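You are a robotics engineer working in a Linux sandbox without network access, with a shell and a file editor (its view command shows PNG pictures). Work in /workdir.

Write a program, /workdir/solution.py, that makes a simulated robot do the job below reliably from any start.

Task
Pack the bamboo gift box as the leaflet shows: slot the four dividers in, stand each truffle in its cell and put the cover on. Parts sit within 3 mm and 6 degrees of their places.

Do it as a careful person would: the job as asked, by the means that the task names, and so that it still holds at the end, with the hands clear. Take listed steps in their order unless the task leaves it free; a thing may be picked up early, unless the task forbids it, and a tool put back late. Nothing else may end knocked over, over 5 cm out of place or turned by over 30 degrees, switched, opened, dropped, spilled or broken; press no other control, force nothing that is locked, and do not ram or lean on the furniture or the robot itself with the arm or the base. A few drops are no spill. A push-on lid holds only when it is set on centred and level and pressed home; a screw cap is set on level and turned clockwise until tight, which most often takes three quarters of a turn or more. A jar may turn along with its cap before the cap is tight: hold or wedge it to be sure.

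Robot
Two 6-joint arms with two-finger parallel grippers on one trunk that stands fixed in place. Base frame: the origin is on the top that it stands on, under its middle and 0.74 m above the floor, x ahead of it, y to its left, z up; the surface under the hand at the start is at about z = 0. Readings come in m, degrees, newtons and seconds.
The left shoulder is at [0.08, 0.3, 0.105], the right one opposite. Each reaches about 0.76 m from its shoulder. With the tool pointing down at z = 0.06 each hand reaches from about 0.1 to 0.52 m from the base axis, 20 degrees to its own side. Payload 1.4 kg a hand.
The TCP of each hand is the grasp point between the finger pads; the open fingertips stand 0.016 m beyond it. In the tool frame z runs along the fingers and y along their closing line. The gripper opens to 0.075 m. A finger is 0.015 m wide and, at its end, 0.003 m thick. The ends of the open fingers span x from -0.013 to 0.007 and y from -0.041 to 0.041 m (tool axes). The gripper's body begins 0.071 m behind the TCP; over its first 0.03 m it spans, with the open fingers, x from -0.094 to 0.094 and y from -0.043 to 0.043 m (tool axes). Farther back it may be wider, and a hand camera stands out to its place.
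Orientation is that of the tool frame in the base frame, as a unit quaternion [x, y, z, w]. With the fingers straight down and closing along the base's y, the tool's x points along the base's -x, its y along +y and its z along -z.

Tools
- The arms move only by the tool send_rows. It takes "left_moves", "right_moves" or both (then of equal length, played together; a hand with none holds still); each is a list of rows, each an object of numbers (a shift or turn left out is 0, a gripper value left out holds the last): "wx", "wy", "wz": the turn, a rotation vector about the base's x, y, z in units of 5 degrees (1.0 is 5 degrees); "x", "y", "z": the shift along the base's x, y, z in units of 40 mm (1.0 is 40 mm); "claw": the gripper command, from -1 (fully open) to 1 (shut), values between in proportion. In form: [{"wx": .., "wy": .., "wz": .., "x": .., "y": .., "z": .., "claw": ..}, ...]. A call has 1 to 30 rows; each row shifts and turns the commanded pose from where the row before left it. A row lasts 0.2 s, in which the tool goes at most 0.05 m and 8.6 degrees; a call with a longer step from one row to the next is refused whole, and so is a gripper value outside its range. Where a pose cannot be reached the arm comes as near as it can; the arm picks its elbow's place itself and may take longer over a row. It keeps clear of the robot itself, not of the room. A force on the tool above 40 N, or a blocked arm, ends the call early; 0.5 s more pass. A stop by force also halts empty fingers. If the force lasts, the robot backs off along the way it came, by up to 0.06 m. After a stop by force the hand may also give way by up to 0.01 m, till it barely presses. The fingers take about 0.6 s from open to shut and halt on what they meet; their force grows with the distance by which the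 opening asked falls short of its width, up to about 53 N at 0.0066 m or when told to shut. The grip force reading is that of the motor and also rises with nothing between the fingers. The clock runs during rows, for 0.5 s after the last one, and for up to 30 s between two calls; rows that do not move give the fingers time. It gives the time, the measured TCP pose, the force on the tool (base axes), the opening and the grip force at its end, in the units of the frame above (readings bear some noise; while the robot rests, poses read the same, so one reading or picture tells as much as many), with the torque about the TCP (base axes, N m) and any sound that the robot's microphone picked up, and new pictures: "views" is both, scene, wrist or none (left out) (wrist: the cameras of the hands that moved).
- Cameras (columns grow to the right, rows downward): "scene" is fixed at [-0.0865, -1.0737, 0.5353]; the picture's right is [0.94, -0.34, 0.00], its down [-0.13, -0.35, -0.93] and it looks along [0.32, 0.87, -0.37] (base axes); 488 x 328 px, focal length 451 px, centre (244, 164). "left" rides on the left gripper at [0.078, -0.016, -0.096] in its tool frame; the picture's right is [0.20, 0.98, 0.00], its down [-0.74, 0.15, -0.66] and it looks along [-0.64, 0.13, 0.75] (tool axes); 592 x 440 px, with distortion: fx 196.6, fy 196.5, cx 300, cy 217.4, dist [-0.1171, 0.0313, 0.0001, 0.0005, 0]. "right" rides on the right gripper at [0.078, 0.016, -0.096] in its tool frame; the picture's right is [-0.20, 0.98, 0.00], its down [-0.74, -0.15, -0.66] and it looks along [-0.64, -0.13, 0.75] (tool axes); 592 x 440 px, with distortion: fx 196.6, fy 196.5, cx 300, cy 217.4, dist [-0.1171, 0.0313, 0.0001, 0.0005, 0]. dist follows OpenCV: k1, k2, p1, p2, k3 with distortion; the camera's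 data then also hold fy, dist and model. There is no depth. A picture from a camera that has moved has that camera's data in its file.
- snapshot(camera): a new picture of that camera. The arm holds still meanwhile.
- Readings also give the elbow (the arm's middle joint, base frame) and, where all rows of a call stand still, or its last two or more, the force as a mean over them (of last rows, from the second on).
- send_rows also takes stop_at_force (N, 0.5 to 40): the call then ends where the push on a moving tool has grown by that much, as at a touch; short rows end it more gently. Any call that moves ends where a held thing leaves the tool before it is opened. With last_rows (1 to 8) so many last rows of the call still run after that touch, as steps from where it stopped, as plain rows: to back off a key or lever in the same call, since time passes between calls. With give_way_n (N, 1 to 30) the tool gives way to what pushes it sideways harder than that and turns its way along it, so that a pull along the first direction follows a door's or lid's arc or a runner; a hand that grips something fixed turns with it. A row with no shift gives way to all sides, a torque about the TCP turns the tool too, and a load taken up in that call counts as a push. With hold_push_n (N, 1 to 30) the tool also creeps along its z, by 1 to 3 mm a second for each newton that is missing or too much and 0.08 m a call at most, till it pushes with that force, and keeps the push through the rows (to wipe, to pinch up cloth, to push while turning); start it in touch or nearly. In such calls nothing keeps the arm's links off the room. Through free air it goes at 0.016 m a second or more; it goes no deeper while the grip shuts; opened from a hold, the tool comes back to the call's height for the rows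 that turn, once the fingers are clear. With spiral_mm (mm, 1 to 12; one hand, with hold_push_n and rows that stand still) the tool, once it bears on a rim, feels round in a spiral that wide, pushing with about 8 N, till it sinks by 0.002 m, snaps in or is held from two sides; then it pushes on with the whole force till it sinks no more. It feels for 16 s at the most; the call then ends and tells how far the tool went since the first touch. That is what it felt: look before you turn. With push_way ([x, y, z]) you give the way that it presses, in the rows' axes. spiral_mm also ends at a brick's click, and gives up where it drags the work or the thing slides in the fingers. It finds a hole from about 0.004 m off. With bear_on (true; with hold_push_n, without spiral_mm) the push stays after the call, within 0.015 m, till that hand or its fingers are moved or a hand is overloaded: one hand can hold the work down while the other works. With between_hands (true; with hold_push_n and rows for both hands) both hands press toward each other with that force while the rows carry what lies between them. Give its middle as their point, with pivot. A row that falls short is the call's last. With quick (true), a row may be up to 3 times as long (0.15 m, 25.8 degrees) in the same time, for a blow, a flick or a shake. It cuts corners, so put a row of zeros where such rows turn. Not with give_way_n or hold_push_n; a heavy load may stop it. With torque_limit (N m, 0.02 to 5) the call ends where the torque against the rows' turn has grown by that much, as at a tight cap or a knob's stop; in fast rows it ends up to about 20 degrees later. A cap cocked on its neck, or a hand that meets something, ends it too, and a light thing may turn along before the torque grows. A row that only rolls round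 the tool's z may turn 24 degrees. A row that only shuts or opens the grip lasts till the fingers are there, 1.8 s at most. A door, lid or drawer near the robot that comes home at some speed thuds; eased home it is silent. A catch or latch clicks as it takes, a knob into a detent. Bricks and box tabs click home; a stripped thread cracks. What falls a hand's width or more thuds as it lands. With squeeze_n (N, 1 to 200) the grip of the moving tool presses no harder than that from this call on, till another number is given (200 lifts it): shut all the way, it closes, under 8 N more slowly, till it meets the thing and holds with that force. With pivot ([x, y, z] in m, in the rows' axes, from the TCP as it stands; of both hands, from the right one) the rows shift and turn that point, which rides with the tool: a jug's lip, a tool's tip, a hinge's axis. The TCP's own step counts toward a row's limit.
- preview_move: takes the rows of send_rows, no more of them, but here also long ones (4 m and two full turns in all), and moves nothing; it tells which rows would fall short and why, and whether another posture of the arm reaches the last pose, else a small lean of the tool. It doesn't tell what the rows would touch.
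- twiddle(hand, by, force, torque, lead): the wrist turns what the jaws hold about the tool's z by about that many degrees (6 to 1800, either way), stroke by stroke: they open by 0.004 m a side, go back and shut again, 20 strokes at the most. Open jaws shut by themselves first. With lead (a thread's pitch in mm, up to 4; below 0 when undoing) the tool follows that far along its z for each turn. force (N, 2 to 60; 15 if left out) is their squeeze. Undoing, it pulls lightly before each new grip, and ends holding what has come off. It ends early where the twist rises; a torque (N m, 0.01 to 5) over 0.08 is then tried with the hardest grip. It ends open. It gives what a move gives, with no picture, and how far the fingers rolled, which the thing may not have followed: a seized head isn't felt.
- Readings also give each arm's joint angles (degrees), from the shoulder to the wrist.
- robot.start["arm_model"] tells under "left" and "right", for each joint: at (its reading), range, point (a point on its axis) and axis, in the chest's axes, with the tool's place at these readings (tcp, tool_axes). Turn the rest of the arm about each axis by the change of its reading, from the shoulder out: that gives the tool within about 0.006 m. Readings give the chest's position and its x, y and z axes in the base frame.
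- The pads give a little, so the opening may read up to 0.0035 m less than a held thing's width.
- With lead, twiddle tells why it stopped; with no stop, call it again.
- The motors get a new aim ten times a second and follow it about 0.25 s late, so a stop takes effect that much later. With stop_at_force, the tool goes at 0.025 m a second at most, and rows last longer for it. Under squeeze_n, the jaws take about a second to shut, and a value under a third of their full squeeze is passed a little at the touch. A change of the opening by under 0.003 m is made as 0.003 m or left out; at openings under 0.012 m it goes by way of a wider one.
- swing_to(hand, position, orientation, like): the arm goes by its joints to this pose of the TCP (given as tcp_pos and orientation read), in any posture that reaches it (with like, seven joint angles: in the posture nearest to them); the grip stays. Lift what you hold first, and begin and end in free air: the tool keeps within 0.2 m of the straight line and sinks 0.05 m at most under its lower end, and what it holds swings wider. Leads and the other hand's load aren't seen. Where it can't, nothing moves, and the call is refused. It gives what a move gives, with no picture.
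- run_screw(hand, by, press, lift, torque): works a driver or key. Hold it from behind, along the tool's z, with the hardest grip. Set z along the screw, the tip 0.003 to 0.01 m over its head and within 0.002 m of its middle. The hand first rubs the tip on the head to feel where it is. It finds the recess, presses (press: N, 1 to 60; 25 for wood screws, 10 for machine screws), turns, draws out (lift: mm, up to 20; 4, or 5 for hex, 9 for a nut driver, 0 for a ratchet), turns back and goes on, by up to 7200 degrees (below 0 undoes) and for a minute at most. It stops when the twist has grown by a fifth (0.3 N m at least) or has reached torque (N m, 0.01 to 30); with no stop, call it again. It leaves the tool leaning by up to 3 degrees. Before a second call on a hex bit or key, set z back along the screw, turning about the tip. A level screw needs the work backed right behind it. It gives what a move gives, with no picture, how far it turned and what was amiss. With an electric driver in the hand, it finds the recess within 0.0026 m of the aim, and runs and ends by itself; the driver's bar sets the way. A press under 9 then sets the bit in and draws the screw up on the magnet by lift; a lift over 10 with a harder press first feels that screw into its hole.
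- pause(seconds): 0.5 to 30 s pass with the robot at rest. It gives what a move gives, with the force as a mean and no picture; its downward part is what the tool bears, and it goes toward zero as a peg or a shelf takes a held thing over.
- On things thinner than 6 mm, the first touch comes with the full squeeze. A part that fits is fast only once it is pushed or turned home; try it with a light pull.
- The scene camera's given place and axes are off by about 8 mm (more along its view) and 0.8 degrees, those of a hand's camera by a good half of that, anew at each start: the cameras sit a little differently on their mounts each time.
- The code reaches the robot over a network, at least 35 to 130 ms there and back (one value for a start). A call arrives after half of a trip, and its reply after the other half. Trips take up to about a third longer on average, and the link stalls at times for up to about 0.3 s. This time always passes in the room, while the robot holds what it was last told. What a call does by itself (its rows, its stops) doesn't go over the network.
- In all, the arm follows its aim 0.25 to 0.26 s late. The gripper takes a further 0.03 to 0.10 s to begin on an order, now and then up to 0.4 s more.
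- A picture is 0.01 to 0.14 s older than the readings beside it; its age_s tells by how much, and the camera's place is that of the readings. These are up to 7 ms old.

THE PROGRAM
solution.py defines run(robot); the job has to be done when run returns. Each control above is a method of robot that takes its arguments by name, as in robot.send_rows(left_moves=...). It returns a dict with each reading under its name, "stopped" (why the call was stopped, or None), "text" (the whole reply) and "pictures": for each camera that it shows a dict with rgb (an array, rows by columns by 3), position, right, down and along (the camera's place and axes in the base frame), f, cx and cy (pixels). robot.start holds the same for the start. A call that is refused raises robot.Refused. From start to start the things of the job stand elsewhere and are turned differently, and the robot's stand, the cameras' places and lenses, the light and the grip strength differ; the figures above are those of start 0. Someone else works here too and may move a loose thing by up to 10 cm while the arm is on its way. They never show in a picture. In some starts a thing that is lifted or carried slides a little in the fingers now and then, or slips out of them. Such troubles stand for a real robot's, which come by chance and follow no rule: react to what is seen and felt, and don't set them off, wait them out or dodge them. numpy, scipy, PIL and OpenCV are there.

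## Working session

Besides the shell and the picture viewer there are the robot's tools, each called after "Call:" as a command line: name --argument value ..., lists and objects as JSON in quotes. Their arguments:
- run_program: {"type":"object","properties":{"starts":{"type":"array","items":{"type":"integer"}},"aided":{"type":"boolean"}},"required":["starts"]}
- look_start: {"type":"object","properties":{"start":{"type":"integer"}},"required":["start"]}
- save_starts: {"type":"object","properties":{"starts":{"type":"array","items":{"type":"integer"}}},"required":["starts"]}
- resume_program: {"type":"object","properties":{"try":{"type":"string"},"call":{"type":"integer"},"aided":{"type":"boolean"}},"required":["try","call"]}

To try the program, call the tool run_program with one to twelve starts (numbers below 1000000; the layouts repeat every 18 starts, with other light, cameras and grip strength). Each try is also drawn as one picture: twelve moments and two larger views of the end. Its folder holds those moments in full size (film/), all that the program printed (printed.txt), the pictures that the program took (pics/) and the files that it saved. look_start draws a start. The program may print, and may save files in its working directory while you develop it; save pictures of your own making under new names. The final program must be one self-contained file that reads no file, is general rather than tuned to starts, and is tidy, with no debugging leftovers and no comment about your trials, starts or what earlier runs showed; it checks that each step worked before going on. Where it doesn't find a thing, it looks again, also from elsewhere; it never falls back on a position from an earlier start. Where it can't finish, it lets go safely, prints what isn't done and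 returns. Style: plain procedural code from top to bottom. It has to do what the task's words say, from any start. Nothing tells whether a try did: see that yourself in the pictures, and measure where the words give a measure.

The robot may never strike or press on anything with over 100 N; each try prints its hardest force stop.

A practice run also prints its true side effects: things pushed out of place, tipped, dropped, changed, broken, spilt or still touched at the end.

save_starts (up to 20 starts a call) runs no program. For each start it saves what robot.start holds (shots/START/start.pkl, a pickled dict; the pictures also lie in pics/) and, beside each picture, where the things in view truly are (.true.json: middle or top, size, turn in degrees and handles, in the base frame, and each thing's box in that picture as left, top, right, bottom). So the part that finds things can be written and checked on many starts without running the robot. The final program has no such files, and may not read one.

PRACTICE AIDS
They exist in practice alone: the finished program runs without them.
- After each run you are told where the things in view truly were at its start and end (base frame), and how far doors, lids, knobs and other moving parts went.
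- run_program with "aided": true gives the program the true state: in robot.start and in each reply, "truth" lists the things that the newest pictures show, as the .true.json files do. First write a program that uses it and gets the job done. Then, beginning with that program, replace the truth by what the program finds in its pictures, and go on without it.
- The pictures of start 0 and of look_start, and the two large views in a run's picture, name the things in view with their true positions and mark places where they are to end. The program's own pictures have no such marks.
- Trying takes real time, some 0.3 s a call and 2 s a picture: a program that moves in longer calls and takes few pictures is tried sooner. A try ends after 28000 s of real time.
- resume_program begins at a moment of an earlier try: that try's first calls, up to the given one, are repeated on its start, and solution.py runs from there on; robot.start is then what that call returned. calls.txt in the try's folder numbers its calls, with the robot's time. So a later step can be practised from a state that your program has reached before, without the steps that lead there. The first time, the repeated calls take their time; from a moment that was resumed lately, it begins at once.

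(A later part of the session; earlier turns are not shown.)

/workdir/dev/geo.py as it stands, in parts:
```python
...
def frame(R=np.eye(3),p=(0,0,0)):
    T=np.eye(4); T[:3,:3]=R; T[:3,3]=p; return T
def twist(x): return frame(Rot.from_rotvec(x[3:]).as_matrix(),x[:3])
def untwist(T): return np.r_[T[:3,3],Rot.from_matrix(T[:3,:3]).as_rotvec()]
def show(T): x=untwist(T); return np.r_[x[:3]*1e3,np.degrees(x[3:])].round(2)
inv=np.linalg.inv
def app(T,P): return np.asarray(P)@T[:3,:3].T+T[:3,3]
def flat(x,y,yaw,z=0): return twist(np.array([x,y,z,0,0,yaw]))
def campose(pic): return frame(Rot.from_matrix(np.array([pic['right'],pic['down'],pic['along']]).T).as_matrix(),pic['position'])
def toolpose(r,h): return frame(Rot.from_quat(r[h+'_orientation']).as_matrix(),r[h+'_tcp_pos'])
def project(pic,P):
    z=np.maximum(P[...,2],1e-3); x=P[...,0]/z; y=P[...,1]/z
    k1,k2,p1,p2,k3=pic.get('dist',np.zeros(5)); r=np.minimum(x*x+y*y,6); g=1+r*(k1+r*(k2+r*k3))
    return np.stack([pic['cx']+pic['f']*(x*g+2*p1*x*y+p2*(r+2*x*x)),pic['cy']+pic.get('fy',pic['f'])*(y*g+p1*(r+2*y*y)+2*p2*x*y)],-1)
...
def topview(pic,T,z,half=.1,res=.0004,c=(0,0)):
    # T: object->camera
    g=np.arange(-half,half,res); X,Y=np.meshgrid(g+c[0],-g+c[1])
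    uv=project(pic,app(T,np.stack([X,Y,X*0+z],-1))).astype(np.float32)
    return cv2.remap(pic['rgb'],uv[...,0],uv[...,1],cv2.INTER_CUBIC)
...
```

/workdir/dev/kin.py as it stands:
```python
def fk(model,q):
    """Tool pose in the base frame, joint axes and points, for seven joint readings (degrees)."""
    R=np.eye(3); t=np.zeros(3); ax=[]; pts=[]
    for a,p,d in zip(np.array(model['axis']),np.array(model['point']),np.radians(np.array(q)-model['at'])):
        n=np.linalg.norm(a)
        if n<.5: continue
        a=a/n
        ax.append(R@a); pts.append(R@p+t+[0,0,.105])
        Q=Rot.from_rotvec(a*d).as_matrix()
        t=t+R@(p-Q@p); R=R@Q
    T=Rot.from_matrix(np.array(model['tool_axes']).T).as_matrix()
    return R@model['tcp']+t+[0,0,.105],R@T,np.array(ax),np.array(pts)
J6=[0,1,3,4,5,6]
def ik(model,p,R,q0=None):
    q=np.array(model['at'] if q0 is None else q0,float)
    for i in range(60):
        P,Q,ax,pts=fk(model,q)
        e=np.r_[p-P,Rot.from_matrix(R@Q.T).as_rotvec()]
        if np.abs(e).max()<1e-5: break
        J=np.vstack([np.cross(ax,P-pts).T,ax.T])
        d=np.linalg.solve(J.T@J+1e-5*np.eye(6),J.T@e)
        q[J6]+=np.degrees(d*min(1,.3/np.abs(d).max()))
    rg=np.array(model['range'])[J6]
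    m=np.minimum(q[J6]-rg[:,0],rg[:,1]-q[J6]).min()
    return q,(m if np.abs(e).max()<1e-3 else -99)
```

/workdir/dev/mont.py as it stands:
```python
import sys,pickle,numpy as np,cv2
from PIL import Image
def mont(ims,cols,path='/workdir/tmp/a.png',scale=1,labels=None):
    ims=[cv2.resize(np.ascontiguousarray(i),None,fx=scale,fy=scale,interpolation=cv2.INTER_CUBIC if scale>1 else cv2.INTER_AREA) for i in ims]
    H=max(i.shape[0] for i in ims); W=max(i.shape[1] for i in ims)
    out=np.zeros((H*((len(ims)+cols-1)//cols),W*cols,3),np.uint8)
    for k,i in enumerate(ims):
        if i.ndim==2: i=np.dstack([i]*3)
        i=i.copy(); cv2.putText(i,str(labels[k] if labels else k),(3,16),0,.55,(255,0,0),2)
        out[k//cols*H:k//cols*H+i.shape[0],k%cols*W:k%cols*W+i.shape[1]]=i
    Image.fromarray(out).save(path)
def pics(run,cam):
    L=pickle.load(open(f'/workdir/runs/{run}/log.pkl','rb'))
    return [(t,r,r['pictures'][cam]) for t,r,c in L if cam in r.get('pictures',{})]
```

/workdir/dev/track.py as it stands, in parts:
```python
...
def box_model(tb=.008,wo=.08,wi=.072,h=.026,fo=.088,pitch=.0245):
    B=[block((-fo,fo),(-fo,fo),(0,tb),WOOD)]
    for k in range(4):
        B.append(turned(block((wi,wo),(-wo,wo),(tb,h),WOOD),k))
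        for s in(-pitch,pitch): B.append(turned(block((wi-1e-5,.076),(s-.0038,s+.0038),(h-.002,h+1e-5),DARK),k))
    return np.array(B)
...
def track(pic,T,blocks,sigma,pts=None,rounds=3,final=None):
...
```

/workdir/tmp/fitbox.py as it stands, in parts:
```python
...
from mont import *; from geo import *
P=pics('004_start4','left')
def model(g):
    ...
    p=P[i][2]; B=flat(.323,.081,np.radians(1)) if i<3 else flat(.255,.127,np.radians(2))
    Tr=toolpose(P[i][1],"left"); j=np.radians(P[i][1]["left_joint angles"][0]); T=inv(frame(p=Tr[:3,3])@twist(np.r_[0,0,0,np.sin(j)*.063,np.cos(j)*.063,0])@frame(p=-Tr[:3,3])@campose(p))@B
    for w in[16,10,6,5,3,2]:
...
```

```bash
cd /workdir; cat > tmp/t2.py <<'E'
import sys,time; sys.path.insert(0,'/workdir/dev')
from mont import *; from track import *
exec(open('/workdir/dev/kin.py').read())
M=box_model(); ALL={}
for run in ['005_start6','005_start3','005_start12']:
  for h in('left','right'):
    P=pics(run,h); obs=[]; AM=P[0][1]['arm_model'][h]
    X0=np.mean([inv(toolpose(r,h))@campose(p) for t,r,p in P],0); X0=frame(Rot.from_matrix(X0[:3,:3]).as_matrix(),X0[:3,3])
    b=[t for t in P[0][1]['truth'] if 'bamboo' in t['name']][0]; B=flat(*b['centre'][:2],np.radians(b['yaw'])); qs=[]
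    for i,(t,r,p) in enumerate(P):
        if i==0: continue
        Tr=campose(p)@inv(X0); qq=ik(AM,Tr[:3,3],Tr[:3,:3],r[h+'_joint angles'])[0]; ax=fk(AM,qq)[2][1]
        T=inv(frame(p=Tr[:3,3])@twist(np.r_[0,0,0,ax*.06])@frame(p=-Tr[:3,3])@campose(p))@B
        T,q,info=track(p,T,M,[.012,.012,.008,.025,.025,.025]); qs.append(q)
        if q>.55: obs.append((i,T,info,qq,B,qq-P[i-1][1][h+'_joint angles'],r[h+'_wrist_force']))
    print(run,h,np.round(qs,2)); ALL[run,h]=(obs,AM,X0)
pickle.dump(ALL,open('tmp/obs.pkl','wb'))
E
python3 tmp/t2.py
cat > tmp/t3.py <<'E'
import sys,time; sys.path.insert(0,'/workdir/dev')
from track import *
exec(open('/workdir/dev/kin.py').read())
ALL=pickle.load(open('tmp/obs.pkl','rb'))
def grav(AM,q):
    P,Q,ax,pts=fk(AM,q)
    coms=[pts[1],(pts[1]+pts[2])/2,(pts[2]+pts[3])/2,pts[4],pts[5],P-Q[:,2]*.11]; m=[0,1.4,1.0,.45,.4,.7]
    return np.array([sum(np.cross(coms[k]-pts[j],[0,0,-9.81*m[k]])@ax[j] for k in range(j,6)) for j in range(6)])
names={'off':(6,.05),'he':(6,np.r_[[.004]*3,[.007]*3]),'comp':(6,.02),'gain':(6,.03),'base':(6,np.r_[[.01]*3,[.02]*3]),'baset':(3,.01),'play':(6,.01),'gplay':(6,.01)}
def fit(key,use,verbose=False,pr=True):
    obs,AM,X0=ALL[key]; G=[grav(AM,o[3]) for o in obs]; piv=frame(p=np.array(AM['point'][0])+[0,0,.04])
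    sl={};k=0;sg=[]
    for u in use: sl[u]=slice(k,k+names[u][0]); k+=names[u][0]; sg+=list(np.ones(names[u][0])*names[u][1])
    sg=np.array(sg)
    def errs(x):
        g=lambda u:(x*sg)[sl[u]] if u in sl else np.zeros(names[u][0]); out=[]
        for (i,T,info,q,B,dq,F),tau in zip(obs,G):
            qq=q.copy(); qq[J6]+=np.degrees(g('off')+g('comp')*tau+g('play')*np.tanh(dq[J6])+g('gplay')*np.tanh(tau/.1))+g('gain')*(q-AM['at'])[J6]
            p,R,_,_=fk(AM,qq); C=frame(p=g('baset'))@piv@twist(g('base'))@inv(piv)@frame(R,p)@twist(g('he'))@X0
            out.append(untwist(inv(T)@inv(C)@B))
        return out
    W=[np.linalg.cholesky(inv(inv(o[2]+np.eye(6))+np.diag(np.r_[[.0003]*3,[.001]*3]**2))).T for o in obs]
    s=least_squares(lambda x:np.r_[np.concatenate([w@e for w,e in zip(W,errs(x))]),x],np.zeros(k),loss='soft_l1',f_scale=2,max_nfev=8)
    E=np.array(errs(s.x)); print(key,use,'cost %.0f'%s.cost,'rms',(np.sqrt((E**2).mean(0))*[1e3,1e3,1e3,57,57,57]).round(2))
    if pr: print('    ',*[u+str(((s.x*sg)[sl[u]]*([1e3,1e3,1e3,57.3,57.3,57.3] if u in('he','base') else 57.3 if u in('off','comp','play','gplay') else 1e3)).round(1)) for u in use])
    if verbose:
        for o,e,g in zip(obs,E,G): print(o[0],(e*[1e3,1e3,1e3,57,57,57]).round(1),o[3][J6].round(),g.round(1))
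if __name__=='__main__':
  for key in ALL:
    fit(key,['off','he'],pr=False)
    fit(key,['off','he','baset'])
    fit(key,['off','he','base'],pr=False)
    fit(key,['off','he','baset','comp'],pr=False)
    fit(key,['off','he','baset','play'],pr=False)
    fit(key,['off','he','base','comp','play'])
E
python3 tmp/t3.py
```

```text
005_start6 left [0.74 0.79 0.67 0.77 0.85 0.76 0.65 0.93 0.72 0.9  0.88 0.82 0.69 0.79 0.75 0.89 0.93 0.94 0.8  0.84 0.85 0.9 ]
005_start6 right [0.85 0.72 0.88 0.59 0.85 0.82 0.81 0.85 0.82 0.93 0.82 0.86 0.85 0.87 0.89 0.91 0.82 0.91 0.83 0.85 0.93 0.84]
005_start3 left [0.82 0.83 0.82 0.78 0.74 0.96 0.72 0.89 0.88 0.57 0.8  0.83 0.76 0.94 0.8  0.72 0.82 0.84 0.73 0.75 0.87 0.85]
005_start3 right [0.7  0.84 0.79 0.72 0.82 0.27 0.78 0.82 0.5  0.44 0.76 0.32 0.79 0.79 0.89 0.82 0.78 0.83 0.84 0.94 0.87 0.8 ]
005_start12 left [0.75 0.75 0.82 0.58 0.78 0.55 0.7  0.83 0.72 0.85 0.49 0.58 0.56 0.81 0.87 0.52 0.68 0.69 0.59 0.56 0.8  0.62]
005_start12 right [0.81 0.79 0.83 0.85 0.8  0.82 0.82 0.86 0.75 0.77 0.81 0.74 0.84 0.83 0.8  0.77 0.79 0.76 0.79 0.88 0.87 0.77]
('005_start6', 'left') ['off', 'he'] cost 483 rms [3.04 2.24 2.36 0.49 1.14 0.45]
('005_start6', 'left') ['off', 'he', 'baset'] cost 258 rms [1.85 1.61 1.14 0.47 1.12 0.45]
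     off[-0.3  0.4 -0.6 -1.9 -0.7  0.6] he[ 6.6  5.4 -8.8 -0.1 -0.1 -0.1] baset[-13.4   2.5   5.9]
('005_start6', 'left') ['off', 'he', 'base'] cost 383 rms [2.6  2.56 1.37 0.63 1.19 0.48]
('005_start6', 'left') ['off', 'he', 'baset', 'comp'] cost 227 rms [2.13 1.12 1.17 0.51 1.11 0.44]
('005_start6', 'left') ['off', 'he', 'baset', 'play'] cost 352 rms [2.33 2.18 1.53 0.57 1.31 0.5 ]
('005_start6', 'left') ['off', 'he', 'base', 'comp', 'play'] cost 319 rms [2.29 1.5  1.4  0.63 1.07 0.44]
     off[-0.2 -0.2 -1.2 -1.1 -0.8  0.7] he[ 5.8  4.5 -3.8 -0.1  0.  -0. ] base[-11.1   3.5   5.1   0.2  -0.6   0. ] comp[ 0.   0.1 -0.   0.6 -0.2 -0. ] play[-0.1 -0.  -0.1 -0.  -0.3 -0. ]
('005_start6', 'right') ['off', 'he'] cost 368 rms [2.21 2.03 1.72 0.47 0.39 0.53]
('005_start6', 'right') ['off', 'he', 'baset'] cost 255 rms [1.83 1.65 1.18 0.53 0.4  0.69]
     off[-0.8  0.7  0.6  2.1 -1.2 -4.3] he[-2.4 -1.2 -0.3 -0.   0.  -0.1] baset[10.9  1.7  3.9]
('005_start6', 'right') ['off', 'he', 'base'] cost 271 rms [1.97 1.64 1.19 0.51 0.38 0.7 ]
('005_start6', 'right') ['off', 'he', 'baset', 'comp'] cost 1095 rms [2.79 3.02 2.81 1.52 1.05 1.64]
('005_start6', 'right') ['off', 'he', 'baset', 'play'] cost 160 rms [1.43 1.64 1.16 0.47 0.32 0.56]
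('005_start6', 'right') ['off', 'he', 'base', 'comp', 'play'] cost 1277 rms [3.03 3.29 2.66 1.52 1.12 2.09]
     off[-0.   0.3  0.2  0.2  0.5 -1.4] he[-0.1 -0.4  0.   0.   0.  -0. ] base[ 1.6 -0.4  0.  -0.1 -0.  -0. ] comp[-0.  -0.   0.2  0.   0.  -0. ] play[-0. -0.  0. -0. -0. -0.]
('005_start3', 'left') ['off', 'he'] cost 299 rms [1.83 2.51 2.22 0.34 0.69 0.36]
('005_start3', 'left') ['off', 'he', 'baset'] cost 290 rms [2.08 2.37 1.89 0.34 0.64 0.27]
     off[-0.1 -0.6 -0.  -0.1  0.2  1.5] he[ 7.  -2.4 -3.5  0.1  0.1 -0. ] baset[-5.2 -0.8  3. ]
('005_start3', 'left') ['off', 'he', 'base'] cost 209 rms [1.89 2.04 1.54 0.42 0.37 0.26]
('005_start3', 'left') ['off', 'he', 'baset', 'comp'] cost 213 rms [1.75 1.03 1.21 0.33 0.46 0.25]
('005_start3', 'left') ['off', 'he', 'baset', 'play'] cost 146 rms [1.44 1.36 1.19 0.3  0.54 0.25]
('005_start3', 'left') ['off', 'he', 'base', 'comp', 'play'] cost 214 rms [2.48 1.68 1.5  0.42 0.41 0.27]
     off[-0.4 -0.4 -0.2 -1.2 -0.7  1.4] he[ 8.7 -2.3 -5.4 -0.   0.1 -0. ] base[-3.2 -1.2  5.9  0.5 -1.   0.1] comp[ 0.   0.1  0.1  0.5  0.2 -0.1] play[-0.1 -0.   0.  -0.1 -0.1 -0.1]
('005_start3', 'right') ['off', 'he'] cost 320 rms [2.13 3.05 2.31 0.47 0.83 0.91]
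('005_start3', 'right') ['off', 'he', 'baset'] cost 189 rms [2.28 2.89 1.83 0.47 0.8  0.9 ]
     off[ 0.8 -0.  -0.5 -2.2 -0.1 -3.6] he[-0.6 -2.6 -1.3  0.1 -0.1 -0.1] baset[-9.6 -1.1 -1.3]
('005_start3', 'right') ['off', 'he', 'base'] cost 157 rms [1.94 2.84 2.04 0.47 0.75 0.87]
('005_start3', 'right') ['off', 'he', 'baset', 'comp'] cost 174 rms [2.   2.93 1.56 0.44 0.92 0.79]
('005_start3', 'right') ['off', 'he', 'baset', 'play'] cost 120 rms [1.72 2.29 1.55 0.41 0.85 0.9 ]
('005_start3', 'right') ['off', 'he', 'base', 'comp', 'play'] cost 133 rms [1.84 2.5  1.42 0.48 0.81 0.83]
     off[ 0.3 -0.6 -0.4 -2.3 -0.7 -3.5] he[-0.1 -3.  -1.   0.1 -0.1 -0. ] base[-9.5 -0.6 -1.6 -0.3 -0.5  0.1] comp[ 0.   0.1 -0.   0.4  0.2 -0. ] play[-0.1  0.   0.1 -0.  -0.1 -0.1]
('005_start12', 'left') ['off', 'he'] cost 1136 rms [4.02 6.61 7.71 1.72 0.54 0.38]
('005_start12', 'left') ['off', 'he', 'baset'] cost 653 rms [3.48 4.07 4.87 1.65 0.52 0.3 ]
     off[-1.   1.9  1.2  4.5  1.8 -2.1] he[-4.   1.3 -1.5 -0.   0.   0. ] baset[19.1 -6.3  6. ]
('005_start12', 'left') ['off', 'he', 'base'] cost 667 rms [3.48 4.13 4.93 1.64 0.51 0.3 ]
('005_start12', 'left') ['off', 'he', 'baset', 'comp'] cost 612 rms [3.39 3.89 4.04 1.71 0.49 0.3 ]
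('005_start12', 'left') ['off', 'he', 'baset', 'play'] cost 636 rms [3.51 4.08 4.77 1.6  0.46 0.25]
('005_start12', 'left') ['off', 'he', 'base', 'comp', 'play'] cost 589 rms [3.31 4.65 3.97 1.97 0.41 0.25]
     off[ 0.2  1.2  0.2  4.9  1.8 -0.8] he[-6.7  1.3 -1.7 -0.  -0.   0. ] base[26.9 -4.9  5.2  0.8  0.  -0. ] comp[ 0.  -0.1  0.2  0.9  0.7  0.1] play[-0.2 -0.1 -0.3  0.1 -0.1 -0.1]
('005_start12', 'right') ['off', 'he'] cost 123 rms [0.73 0.89 0.59 0.12 0.28 0.17]
('005_start12', 'right') ['off', 'he', 'baset'] cost 112 rms [0.68 0.74 0.63 0.16 0.27 0.17]
     off[ 0.8  0.6 -0.6  0.4  1.2 -0.6] he[ 7.5  0.3 -1.3 -0.1  0.2 -0. ] baset[ 1.8  0.2 -5.2]
('005_start12', 'right') ['off', 'he', 'base'] cost 81 rms [0.72 0.63 0.52 0.1  0.2  0.13]
('005_start12', 'right') ['off', 'he', 'baset', 'comp'] cost 299 rms [2.22 1.38 0.66 0.21 0.27 0.17]
('005_start12', 'right') ['off', 'he', 'baset', 'play'] cost 86 rms [0.66 0.67 0.44 0.17 0.26 0.13]
('005_start12', 'right') ['off', 'he', 'base', 'comp', 'play'] cost 243 rms [2.05 1.3  0.44 0.14 0.26 0.15]
     off[ 0.2 -0.2  0.2 -0.2  0.9 -1. ] he[ 3.2 -0.1  0.2  0.   0.1 -0. ] base[ 0.1 -0.7 -2.  -0.1 -0.3  0. ] comp[ 0.   0.1  0.1 -0.1 -0.2 -0. ] play[-0.1 -0.1  0.   0.  -0.2 -0. ]
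```

```bash
cd /workdir; python3 - <<'E'
s=open('tmp/t3.py').read()
a=s.index("    s=least_squares"); b=s.index("    E=np.array(errs(s.x))")
s=s[:a]+'''    x=np.zeros(k); F=lambda x:np.array([w@e for w,e in zip(W,errs(x))])
    for it in range(3):
        r=F(x); J=np.stack([(F(x+e*1e-4)-r)*1e4 for e in np.eye(k)],-1); d=np.zeros(k); wt=np.ones(len(r))
        for j in range(15):
            A=np.einsum('n,nij,nik->jk',wt,J,J)+np.eye(k); d=-np.linalg.solve(A,np.einsum('n,nij,ni->j',wt,J,r)+x)
            c=((r+J@d)**2).sum(1); wt=1/(1+c/12)
        x=x+d
    class s: pass
    s.x=x; s.cost=np.median(c)*10
'''+s[b:]
s=s.replace("np.sqrt((E**2).mean(0))","1.48*np.median(np.abs(E),0)")
s=s[:s.index("if __name__")]+'''
if __name__=='__main__':
  for key in ALL:
    fit(key,['off','he','baset'])
    fit(key,['off','he','base'],pr=False)
    fit(key,['off','he','baset','comp'],pr=False)
    fit(key,['off','he','baset','play'],pr=False)
    fit(key,['off','he','baset','gain'],pr=False)
    fit(key,['off','he','baset','comp','play'])
'''
s=s.replace("print(key,use,","print(key[0][4:],key[1],'+'.join(use[2:]),")
open('tmp/t3.py','w').write(s)
E
python3 tmp/t3.py
```

```text
start6 left baset cost 78 rms [0.73 0.92 0.58 0.25 0.65 0.27]
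     off[-0.1  0.4 -0.3 -2.3 -0.7  0.8] he[  7.3   4.3 -17.9  -0.2  -0.1  -0. ] baset[-9.6  2.2 -1.3]
start6 left base cost 60 rms [0.73 0.69 0.42 0.24 0.36 0.22]
start6 left baset+comp cost 83 rms [0.73 0.89 0.45 0.19 0.63 0.26]
start6 left baset+play cost 69 rms [0.71 0.69 0.54 0.21 0.58 0.25]
start6 left baset+gain cost 81 rms [0.64 1.07 0.58 0.2  0.67 0.22]
start6 left baset+comp+play cost 72 rms [0.71 0.69 0.52 0.16 0.56 0.24]
     off[-0.1  0.1 -2.5 -2.5 -0.6  0.7] he[  7.6   4.5 -13.6  -0.2   0.   -0. ] baset[-10.7   1.9   4. ] comp[ 0.   0.   0.5 -0.1  0.6 -0.5] play[-0.1 -0.   0.   0.  -0.1 -0. ]
start6 right baset cost 81 rms [0.27 0.59 0.56 0.4  0.22 0.13]
     off[-0.4  0.2  0.7  2.6 -0.9 -3.8] he[-2.6 -2.2 -2.4 -0.1 -0.1 -0.1] baset[12.7  3.  -1.4]
start6 right base cost 72 rms [0.44 0.69 0.43 0.26 0.14 0.15]
start6 right baset+comp cost 64 rms [0.34 0.73 0.52 0.36 0.22 0.18]
start6 right baset+play cost 47 rms [0.39 0.54 0.64 0.32 0.17 0.18]
start6 right baset+gain cost 41 rms [0.28 0.73 0.51 0.28 0.23 0.13]
start6 right baset+comp+play cost 34 rms [0.38 0.66 0.54 0.32 0.14 0.17]
     off[-0.3 -0.1 -0.4  2.3 -0.8 -3.7] he[-2.  -2.6 -0.1 -0.3  0.1 -0.1] baset[12.   2.3  0.7] comp[0.  0.  0.2 0.3 0.8 0.1] play[-0.1 -0.   0.   0.  -0.1 -0.1]
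start3 left baset cost 106 rms [0.85 0.63 0.97 0.26 0.68 0.33]
     off[ 0.   0.4  0.5 -1.6  0.3  1.6] he[  7.8  -1.6 -17.1   0.2   0.1  -0. ] baset[-4.6 -0.4 -1.1]
start3 left base cost 60 rms [0.56 0.53 0.6  0.22 0.36 0.29]
start3 left baset+comp cost 89 rms [0.83 0.52 0.94 0.21 0.55 0.35]
start3 left baset+play cost 77 rms [0.57 0.75 0.89 0.28 0.64 0.3 ]
start3 left baset+gain cost 115 rms [0.9  0.56 1.   0.31 0.61 0.31]
start3 left baset+comp+play cost 68 rms [0.69 0.58 0.93 0.25 0.52 0.23]
     off[-0.   0.8 -1.2 -1.6  0.3  1.6] he[  8.7  -1.6 -13.2   0.2   0.3  -0. ] baset[-7.   1.3  2.9] comp[ 0.   0.   0.2  0.3  0.8 -0.6] play[-0.1 -0.   0.1  0.  -0.  -0.1]
start3 right baset cost 127 rms [0.93 0.56 1.03 0.33 0.56 0.19]
     off[ 0.2  0.4  0.1 -3.2 -0.5 -4. ] he[-0.4 -3.  -4.   0.1 -0.2 -0.1] baset[-12.2   0.3   1.5]
start3 right base cost 76 rms [0.72 0.66 0.42 0.21 0.21 0.2 ]
start3 right baset+comp cost 133 rms [0.65 0.69 0.99 0.33 0.61 0.19]
start3 right baset+play cost 75 rms [0.77 0.64 0.84 0.3  0.44 0.2 ]
start3 right baset+gain cost 93 rms [0.82 0.68 0.73 0.39 0.45 0.21]
start3 right baset+comp+play cost 81 rms [0.66 0.65 0.7  0.32 0.5  0.19]
     off[ 0.1  0.2 -0.9 -2.8 -0.4 -4.1] he[-0.  -3.2 -4.2  0.  -0.  -0.1] baset[-12.7   0.8  -0.1] comp[ 0.   0.   0.1 -0.1  0.6 -0.3] play[-0.   0.   0.1 -0.1 -0.  -0.1]
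start12 left baset cost 140 rms [0.39 1.28 0.67 0.33 0.37 0.24]
     off[ 0.   0.3 -1.   8.4  2.  -1.1] he[-6.8  1.6 -7.4  0.  -0.2  0. ] baset[ 27.4  -7.3 -17.5]
start12 left base cost 137 rms [0.48 1.18 0.42 0.28 0.17 0.26]
start12 left baset+comp cost 176 rms [0.69 1.36 0.69 0.26 0.36 0.23]
start12 left baset+play cost 108 rms [0.6  1.07 0.74 0.32 0.44 0.15]
start12 left baset+gain cost 143 rms [0.68 1.57 0.71 0.32 0.41 0.25]
start12 left baset+comp+play cost 161 rms [0.46 1.13 0.91 0.25 0.36 0.17]
     off[-0.1 -0.4 -0.9  7.8  1.9 -1.2] he[-6.4  1.1 -0.7  0.  -0.   0. ] baset[28.  -7.8 -9.7] comp[0.  0.1 0.1 0.7 0.4 0.1] play[-0.1 -0.1  0.   0.  -0.1 -0. ]
start12 right baset cost 117 rms [0.78 0.62 0.6  0.16 0.27 0.15]
     off[ 0.8  0.6 -0.6  0.3  1.2 -0.5] he[ 7.5  0.2 -1.7 -0.   0.3 -0. ] baset[ 2.1 -0.1 -5.2]
start12 right base cost 59 rms [0.66 0.81 0.23 0.1  0.21 0.14]
start12 right baset+comp cost 112 rms [0.87 0.64 0.49 0.13 0.26 0.17]
start12 right baset+play cost 70 rms [0.39 0.47 0.44 0.15 0.29 0.12]
start12 right baset+gain cost 108 rms [1.08 0.66 0.37 0.17 0.28 0.16]
start12 right baset+comp+play cost 60 rms [0.5  0.49 0.34 0.13 0.27 0.11]
     off[ 0.7  0.3 -2.   0.5  1.2 -0.6] he[ 7.6  0.  -0.8 -0.   0.3 -0. ] baset[ 1.1 -0.9 -4.9] comp[ 0.   0.1  0.2 -0.2 -0.  -1.3] play[-0.1 -0.1 -0.  -0.1 -0.1 -0.1]
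```

```bash
cd /workdir; cat > tmp/t.py <<'E'
import sys; sys.path.insert(0,'/workdir/dev')
from mont import *; from geo import *
out=[]
for h in('left','right'):
  for i in range(18):
    d=pickle.load(open(f'shots/{i}/start.pkl','rb')); p=d['pictures'][h]
    X=inv(toolpose(d,h))@campose(p)
    uv=project(p,app(inv(X),[[0,-.0385,.016],[0,.0385,.016]]))
    if i in(0,3,6,12): print(h,i,show(X),uv.round(1).ravel(),d['arm_model'][h]['range'][4],d[h+'_joint angles'])
    if i in(0,3,6,12,4,16):
        im=cv2.resize(p['rgb'][160:260,200:400],None,fx=3,fy=3,interpolation=cv2.INTER_CUBIC)
        for u in uv: cv2.circle(im,tuple(((u-[200,160])*3+1).round().astype(int)),2,(0,255,255),-1)
        out.append(im)
mont(out,3)
E
python3 tmp/t.py
```

```text
left 0 [ 78.54 -14.54 -97.02 -34.34 -27.98  74.77] [242.5 188.4 349.3 206.3] [-88.0, 88.0] [0.3, 24.9, 0.0, 72.0, 82.6, 89.5, 0.6]
left 3 [ 76.76 -14.44 -94.9  -34.41 -28.08  74.77] [241.8 187.5 350.8 205.8] [-88.0, 88.0] [0.3, 24.8, 0.0, 72.8, 81.9, 89.5, 0.7]
left 6 [ 76.16 -14.13 -94.07 -34.39 -27.96  74.77] [240.8 187.7 350.6 206.1] [-88.0, 88.0] [0.3, 24.8, 0.0, 73.1, 81.7, 89.4, 0.7]
left 12 [ 79.05 -14.83 -96.59 -34.41 -27.85  74.67] [242.2 189.4 349.  207.4] [-88.0, 88.0] [0.3, 24.5, 0.0, 78.5, 76.6, 89.5, 0.7]
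right 0 [ 77.62  16.01 -96.77 -29.53 -36.32  96.87] [248.6 205.8 355.7 187.4] [-88.0, 88.0] [0.3, 24.7, 0.0, 73.0, 81.8, 89.7, 0.7]
right 3 [ 77.26  15.96 -96.68 -29.57 -36.31  96.88] [248.4 205.4 355.8 187. ] [-88.0, 88.0] [0.3, 24.8, 0.0, 72.8, 81.8, 89.6, 0.7]
right 6 [ 77.12  16.31 -96.89 -29.49 -36.3   96.83] [248.  205.3 355.3 187. ] [-88.0, 88.0] [0.3, 24.8, 0.0, 72.8, 81.9, 89.6, 0.7]
right 12 [ 77.46  15.95 -96.6  -29.49 -36.18  96.78] [248.2 206.  355.6 187.8] [-88.0, 88.0] [0.2, 24.8, 0.0, 72.9, 81.9, 89.5, 0.7]
```

View /workdir/tmp/a.png

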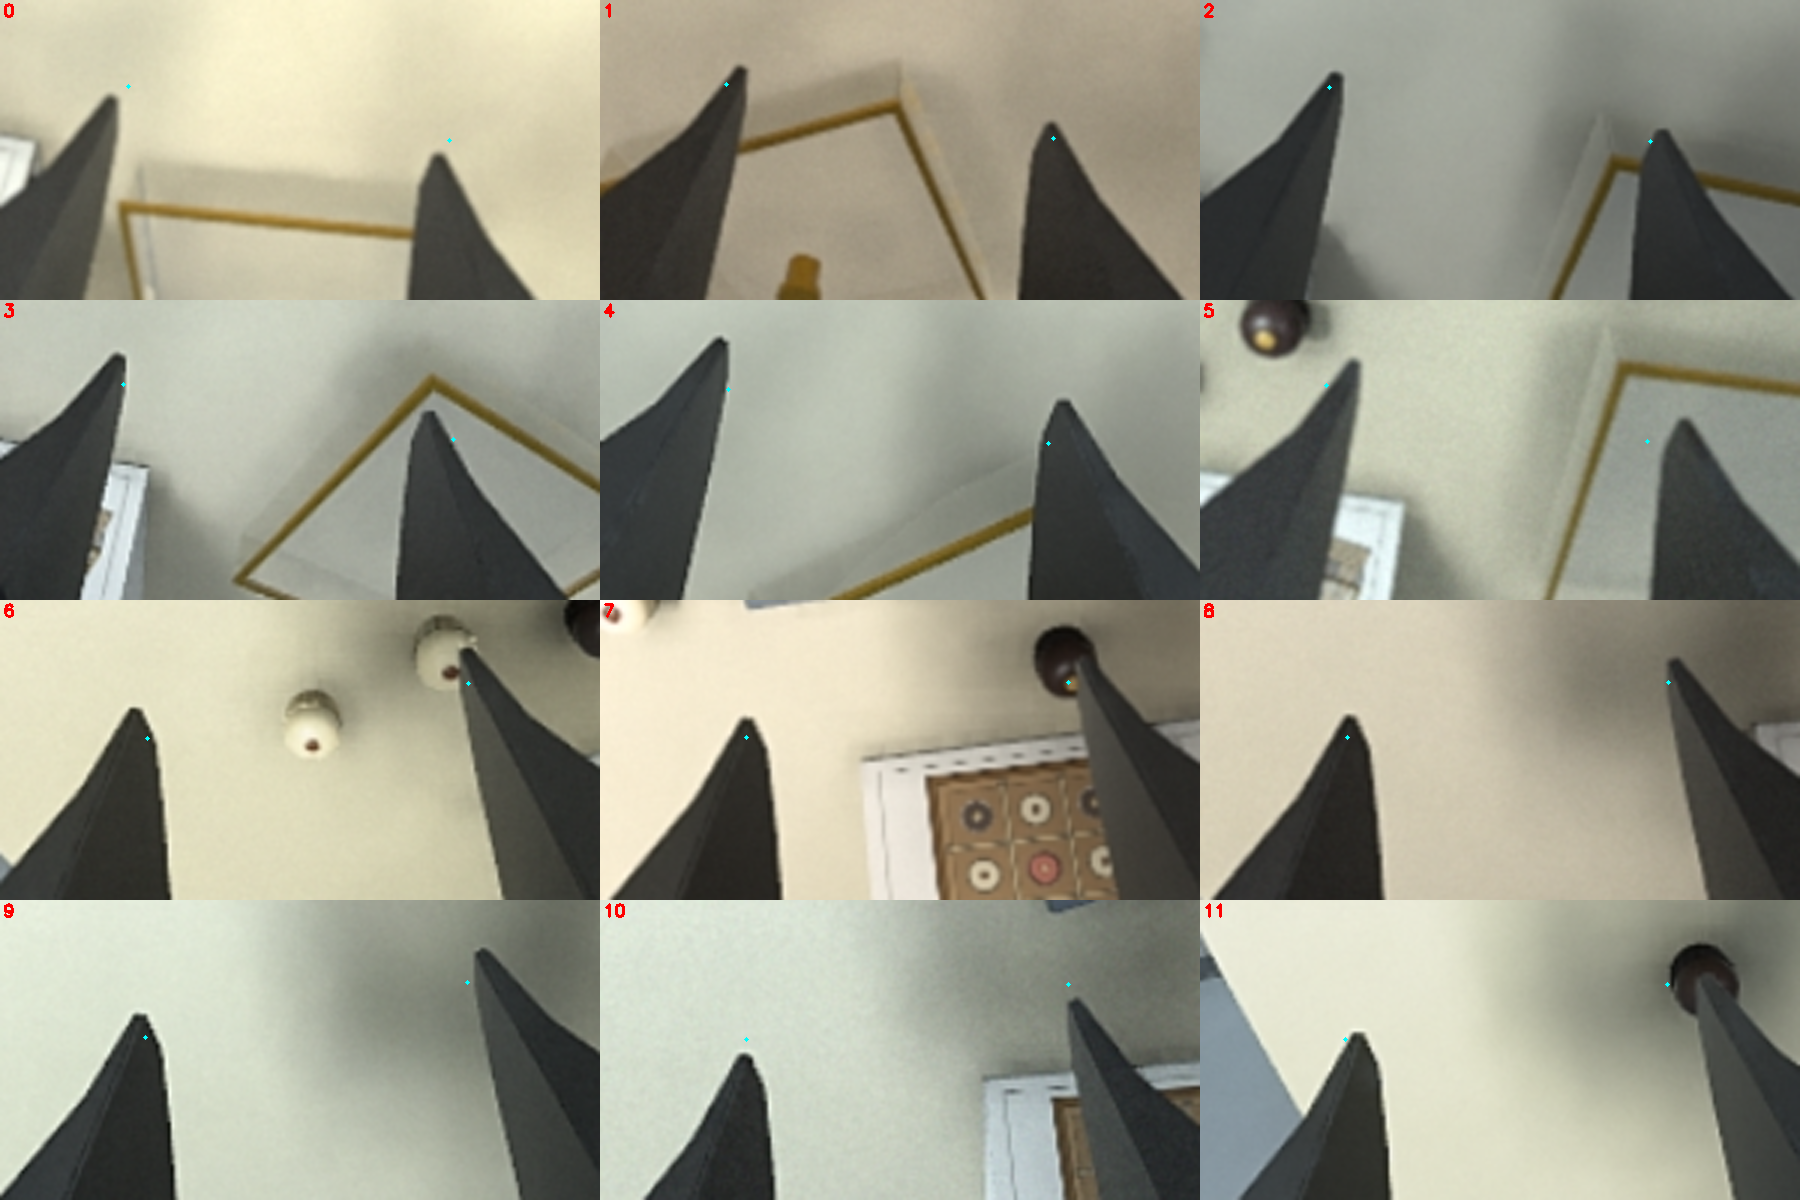

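```bash
cd /workdir; cat > tmp/t4.py <<'E'
import sys; sys.path.insert(0,'/workdir/dev')
from mont import *; from track import *
exec(open('/workdir/dev/kin.py').read())
def tips(grey,guess):
    out=[]
    for u,v in guess:
        u,v=int(u),int(v); a=cv2.resize(grey[v-24:v+30,u-22:u+22].astype(np.float32),None,fx=6,fy=6,interpolation=cv2.INTER_CUBIC)
        m=(a<(np.percentile(a,5)+np.percentile(a,60))/2).astype(np.uint8); n,l=cv2.connectedComponents(m)
        k=np.bincount(l[-1][l[-1]>0]).argmax(); y,x=np.nonzero(l==k); top=y<y.min()+9
        out.append([(x[top].mean()+.5)/6-.5+u-22,(y.min())/6-.5+v-24])
    return np.array(out)
if __name__=='__main__':
  for run in ['005_start6','005_start3','005_start12']:
    for h in('left','right'):
        P=pics(run,h); X=np.array([show(inv(toolpose(r,h))@campose(p)) for t,r,p in P]); 
        g=np.percentile([p['rgb'].mean(2) for t,r,p in P],75,axis=0); p=P[0][2]; X0=inv(toolpose(P[0][1],h))@campose(p)
        uv=tips(g,project(p,app(inv(X0),[[0.003,-.0385,.016],[0.003,.0385,.016]])))
        s=least_squares(lambda x:(project(p,app(inv(frame(p=x)@X0),[[0.003,-.039,.016],[0.003,.039,.016]]))-uv).ravel(),np.zeros(3))
        print(run,h,X.mean(0)[:3].round(1),X.std(0)[:3].round(2),'tip he',(s.x*1e3).round(1),s.fun.round(1))
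  for h in('left','right'):
    A=[]
    for i in range(18):
        d=pickle.load(open(f'shots/{i}/start.pkl','rb')); p=d['pictures'][h]; X0=inv(toolpose(d,h))@campose(p)
        uv=tips(p['rgb'].mean(2),project(p,app(inv(X0),[[0.003,-.0385,.016],[0.003,.0385,.016]])))
        s=least_squares(lambda x:(project(p,app(inv(frame(p=x)@X0),[[0.003,-.039,.016],[0.003,.039,.016]]))-uv).ravel(),np.zeros(3))
        if np.abs(s.fun).max()<1: A.append(np.r_[s.x*1e3,X0[:3,3]*1e3])
    print(h,len(A),np.mean(A,0),np.std(A,0))
E
python3 tmp/t4.py
cat > tmp/t5.py <<'E'
import sys; sys.path.insert(0,'/workdir/dev')
from track import *
exec(open('/workdir/dev/kin.py').read())
ALL=pickle.load(open('tmp/obs.pkl','rb'))
def cam(AM,X0,q,x):
    # x: 7x6 twists (about each joint point, in world axes at the reference posture)
    T=np.eye(4); pts=np.array(AM['point'])[J6]+[0,0,.105]; ax=np.array(AM['axis'])[J6]; d=np.radians(q-AM['at'])[J6]
    for j in range(6):
        T=T@frame(p=pts[j])@twist(x[j])@twist(np.r_[0,0,0,ax[j]/np.linalg.norm(ax[j])*d[j]])@frame(p=-pts[j])
    return T@frame(Rot.from_matrix(np.array(AM['tool_axes']).T).as_matrix(),np.array(AM['tcp'])+[0,0,.105])@X0@twist(x[6])
def fit(key,sg,verbose=False):
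    obs,AM,X0=ALL[key]; k=42
    errs=lambda x:[untwist(inv(T)@inv(cam(AM,X0,q,x.reshape(7,6)*sg))@B) for i,T,info,q,B,dq,F in obs]
    W=[np.linalg.cholesky(inv(inv(o[2]+np.eye(6))+np.diag(np.r_[[.0003]*3,[.001]*3]**2))).T for o in obs]
    x=np.zeros(k); F=lambda x:np.array([w@e for w,e in zip(W,errs(x))])
    for it in range(2):
        r=F(x); J=np.stack([(F(x+e*1e-4)-r)*1e4 for e in np.eye(k)],-1); d=np.zeros(k); wt=np.ones(len(r))
        for j in range(15):
            A=np.einsum('n,nij,nik->jk',wt,J,J)+np.eye(k); d=-np.linalg.solve(A,np.einsum('n,nij,ni->j',wt,J,r)+x)
            c=((r+J@d)**2).sum(1); wt=1/(1+c/12)
        x=x+d
    E=np.array(errs(x)); x=x.reshape(7,6)*sg
    print(key,'cost %.0f'%(np.median(c)*10),(1.48*np.median(np.abs(E),0)*[1e3,1e3,1e3,57,57,57]).round(2))
    print(' t',*(x[:,:3]*1e3).round().astype(int)); print(' r',*(x[:,3:]*57.3).round(1))
    if verbose:
        for o,e in zip(obs,E): print(o[0],(e*[1e3,1e3,1e3,57,57,57]).round(1),o[3][J6].round(),np.sign(o[5][J6]).astype(int))
sg=np.tile(np.r_[[.004]*3,[.02]*3],(7,1)); sg[0,:3]=.012; sg[3,4]=.07; sg[5,5]=.05; sg[6]=[.004]*3+[.007]*3
for key in ALL: fit(key,sg,key==('005_start6','left'))
E
python3 tmp/t5.py
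```

```text
005_start6 left [ 76.2 -14.2 -94.1] [0.16 0.18 0.13] tip he [  3.7   4.  -12.6] [-0.1  0.6  0.1 -0.6]
005_start6 right [ 77.4  16.1 -96.8] [0.21 0.18 0.18] tip he [-5.8 -2.8  2. ] [-0.2 -0.8  0.1  0.8]
005_start3 left [ 76.8 -14.4 -94.9] [0.14 0.18 0.16] tip he [ 4.4 -1.4 -9.6] [-0.1  0.6  0.1 -0.6]
005_start3 right [ 77.3  16.1 -96.8] [0.17 0.21 0.14] tip he [-3.2 -3.   0.4] [-0.1 -0.5  0.1  0.4]
005_start12 left [ 78.7 -14.8 -96.7] [0.22 0.16 0.17] tip he [-9.8  1.7 -0.2] [-0.   0.2  0.  -0.2]
005_start12 right [ 77.4  16.1 -96.8] [0.13 0.17 0.19] tip he [ 4.1 -0.4  3.9] [-0.  -0.2  0.   0.1]
left 16 [ -2.763  -0.627  -0.745  78.247 -14.647 -96.481] [4.85  3.417 5.21  0.723 0.233 0.788]
right 13 [ -2.905  -0.818   2.416  77.097  16.015 -96.449] [5.589 3.677 5.976 0.982 0.328 1.25 ]
('005_start6', 'left') cost 56 [0.66 0.65 0.47 0.2  0.31 0.2 ]
 t [-10   1   0] [1 1 0] [0 1 0] [0 1 0] [ 0  1 -1] [0 1 9] [  5   1 -11]
 r [ 0.6 -0.3  0.1] [ 0.6 -0.   0.1] [-0.  -0.1  0.1] [-0.1 -1.9 -0.3] [-0.7 -0.2  0.4] [-0.7 -0.   0.7] [-0.1  0.1 -0. ]
1 [ 0.8 -0.2 -0.7 -0.8  0.1 -0.6] [ 19.  20.  91.  80.  86. -15.] [ 1 -1  1 -1 -1 -1]
2 [-0.4 -0.2  0.5 -0.   0.2  0. ] [ 32.  -5. 112.  63.  81. -23.] [ 1 -1  1 -1 -1 -1]
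3 [ 7.6 -2.4  4.6 -1.5  4.5  1.8] [ 54.   2. 100.  61.  88.  88.] [ 1  1 -1 -1  1  1]
4 [ 0.3 -1.1  0.5 -1.1  0.2 -0.3] [ 27.   5.  95.  67.  89. -22.] [-1  1 -1  1  1 -1]
5 [-0.1  0.  -0.3 -0.   0.2  0.1] [ 53.   1.  95.  64. 102.  50.] [ 1 -1 -1 -1  1  1]
6 [-0.6 -0.6  0.4 -0.1  0.1  0.2] [ 45. -20. 127.  50. 104.  16.] [-1 -1  1 -1  1 -1]
7 [ 0.5 -0.7 -0.5 -1.2  0.8 -0.6] [ 41.  16.  97.  56.  96. -60.] [-1  1 -1  1 -1 -1]
8 [-0.4  0.5  0.3  0.1  0.4  0.1] [46.  5. 98. 69. 87. 11.] [ 1 -1  1  1 -1  1]
9 [-1.  -0.1  0.2 -0.2 -0.2 -0.2] [ 12. -25. 135.  61.  76.  11.] [-1 -1  1 -1 -1 -1]
10 [ 0.7 -1.   1.2 -0.2  0.5  0.1] [ 36.  -9. 109.  63.  81.  52.] [ 1  1 -1  1  1  1]
11 [ 0.4 -0.4 -0.4  0.1 -0.2  0. ] [62. 22. 77. 73. 90.  8.] [ 1  1 -1  1  1 -1]
12 [-0.5  0.4 -0.8  0.   0.3  0.2] [64. 15. 88. 68. 97. 28.] [ 1 -1  1 -1  1  1]
13 [-0.1 -0.1  0.1 -0.2 -0.1 -0.3] [ 31. -11. 124.  44.  91. -64.] [-1 -1  1 -1 -1 -1]
14 [ 0.   0.1  0.2 -0.2 -0.2 -0.1] [ 48.   7.  97.  64.  95. -29.] [ 1  1 -1  1  1  1]
15 [-0.5  0.5  0.4 -0.6  0.6 -0.1] [ 39.  28.  63.  76.  93. -23.] [-1  1 -1  1 -1  1]
16 [-1.3  0.9  0.1 -0.1  0.5  0.2] [ 42.  -7. 110.  66.  90.  55.] [ 1 -1  1 -1 -1  1]
17 [-0.1  0.3  0.2  0.1 -0.1  0.1] [ 50.  -5. 117.  59.  96.  95.] [ 1  1  1 -1  1  1]
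18 [-0.7  1.1 -0.1  0.1  0.5  0.3] [52. 12. 83. 71. 84. 37.] [ 1  1 -1  1 -1 -1]
19 [-0.1 -0.5  0.2 -0.   0.3  0.3] [ 57.   5. 102.  68.  91.  26.] [ 1 -1  1 -1  1 -1]
20 [ 0.2 -0.  -0.4 -0.   0.1  0.1] [ 20. -17. 134.  41.  72.  54.] [-1 -1  1 -1 -1  1]
21 [0.  0.3 0.1 0.1 0.2 0.1] [ 51.  -6. 120.  39.  97.  70.] [ 1  1 -1 -1  1  1]
22 [ 0.9 -0.8  0.1 -0.2  0.1  0. ] [ 50. -24. 120.  63.  98.  89.] [-1 -1 -1  1  1  1]
('005_start6', 'right') cost 35 [0.38 0.7  0.49 0.19 0.12 0.14]
 t [13  4 -3] [-1  1  0] [0 1 0] [0 1 1] [-2  1  1] [-2  0  1] [-2  3  1]
 r [-0.9  0.1 -0.1] [ 0.4 -0.2 -0.1] [-0.3 -0.1 -0.3] [-0.3  2.4 -0.1] [0.6 0.1 0.2] [0.7 0.3 3.8] [0.1 0.2 0.1]
('005_start3', 'left') cost 45 [0.59 0.45 0.47 0.19 0.39 0.24]
 t [-4  0  0] [-2  0  0] [2 0 1] [ 2  0 -1] [-1  0 -2] [-1  1  9] [  1   0 -12]
 r [ 0.4 -0.7  0.1] [-0.4  0.7  0.1] [-0.2  0.2 -0.1] [ 0.3 -1.4  0.1] [ 0.  -0.3  0.1] [-0.   0.4  1.5] [ 0.1 -0.1 -0.1]
('005_start3', 'right') cost 42 [0.82 0.49 0.39 0.18 0.17 0.2 ]
 t [-13   0   1] [-1 -1  0] [ 2 -1  2] [ 1 -1  0] [-1 -1  0] [-1  0  1] [-3  1 -1]
 r [-0.7 -0.3  0.1] [-0.5  0.4  0.2] [-0.  -0.2 -0.3] [ 0.3 -3.3  0.2] [ 0.4 -0.4 -0.4] [0.4 0.6 4.2] [-0.2  0.   0. ]
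('005_start12', 'left') cost 104 [0.39 1.49 0.5  0.27 0.23 0.21]
 t [ 29  -6 -12] [-2 -1 -1] [-1 -1 -1] [ 1 -1  1] [ 0 -1  1] [0 4 4] [0 8 1]
 r [ 0.6 -0.1 -0.1] [ 0.2 -0.1 -0.1] [0.1 0.1 0.6] [-0.6  6.5 -0.1] [1.2 0.5 0. ] [ 1.   0.2 -1.6] [-0.2 -0.1 -0. ]
('005_start12', 'right') cost 30 [0.57 0.45 0.23 0.11 0.14 0.1 ]
 t [ 4  1 -4] [-3  1  0] [1 1 0] [1 1 0] [-1  1 -1] [-1  0  2] [-2 -4 -6]
 r [-0.7 -0.4  0.4] [0.5 0.1 0.4] [-0.1 -0.1 -0.3] [-0.7 -0.4  0.1] [-0.2 -0.2 -0.2] [-0.3  0.2  0.6] [0.4 0.1 0.1]
```

```bash
cd /workdir; cat > tmp/t6.py <<'E'
import sys; sys.path.insert(0,'/workdir/dev')
from mont import *; from track import *
src=open('tmp/t5.py').read(); exec(src[src.index('exec(open'):src.index('def fit')])
obs,AM,X0=pickle.load(open('tmp/obs4.pkl','rb')) if 0 else (None,None,None)
P=pics('004_start4','left'); M=box_model(); obs=[]; AM=P[0][1]['arm_model']['left']
X0=np.mean([inv(toolpose(r,'left'))@campose(p) for t,r,p in P],0); X0=frame(Rot.from_matrix(X0[:3,:3]).as_matrix(),X0[:3,3]); Q={}
for i in range(len(P)):
    p=P[i][2]; Tr=campose(p)@inv(X0); Q[i]=ik(AM,Tr[:3,3],Tr[:3,:3],P[i][1]['left_joint angles'])[0]
    if i not in [0,1,3,4,5,6,7,8,9,10,11,12,13,14,15,17,20,21,22,23,31]: continue
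    B=flat(.323,.081,np.radians(1)) if i<2 else flat(.255,.127,np.radians(2))
    j=np.radians(Q[i][0]); T=inv(frame(p=Tr[:3,3])@twist(np.r_[0,0,0,np.sin(j)*.063,np.cos(j)*.063,0])@frame(p=-Tr[:3,3])@campose(p))@B
    T,q,info=track(p,T,M,[.008,.008,.006,.02,.02,.02]); obs.append((i,T,info,Q[i],B,0,0))
ALL={0:(obs,AM,X0)}
exec(src[src.index('def fit'):src.index('for key in ALL')].replace("    if verbose:","    return x\n    if verbose:"))
x=fit(0,sg); C={i:cam(AM,X0,Q[i],x) for i in Q}; pickle.dump(C,open('tmp/c4.pkl','wb'))
def grid(im,half,res):
    for v in np.arange(-.1,.101,.01):
        k=int(round((v+half)/res)); im[k,::4]=(0,255,255) if abs(v)>1e-6 else (255,0,0); im[::4,k]=(0,255,255) if abs(v)>1e-6 else (255,0,0)
    return im
R=flat(.279,.318,np.radians(-94)); K=flat(.533,.431,np.radians(179))
mont([grid(topview(P[i][2],inv(C[i])@O,z,.1,.00025),.1,.00025) for i,O,z in[(16,R,.019),(19,R,.03),(28,K,.04),(29,K,.04)]],2)
E
python3 tmp/t6.py
```

```text
0 cost 46 [0.46 0.59 0.44 0.16 0.24 0.21]
 t [17  4 -5] [-2  0 -1] [ 0  0 -1] [1 0 0] [-1  0  3] [-1  0  2] [-1  0 -4]
 r [-0.  -0.9 -0.3] [-0.   0.8 -0.3] [0.  0.4 0.1] [ 0.7  2.5 -0.2] [-0.7  0.3 -0.7] [-0.7  0.4  1. ] [0.2 0.1 0.1]Traceback (most recent call last):
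  File "/workdir/tmp/t6.py", line 21, in <module>
    mont([grid(topview(P[i][2],inv(C[i])@O,z,.1,.00025),.1,.00025) for i,O,z in[(16,R,.019),(19,R,.03),(28,K,.04),(29,K,.04)]],2)
          ~~~~^^^^^^^^^^^^^^^^^^^^^^^^^^^^^^^^^^^^^^^^^^^^^^^^^^^^
  File "/workdir/tmp/t6.py", line 18, in grid
    k=int(round((v+half)/res)); im[k,::4]=(0,255,255) if abs(v)>1e-6 else (255,0,0); im[::4,k]=(0,255,255) if abs(v)>1e-6 else (255,0,0)
                                ~~^^^^^^^
IndexError: index 800 is out of bounds for axis 0 with size 800
```

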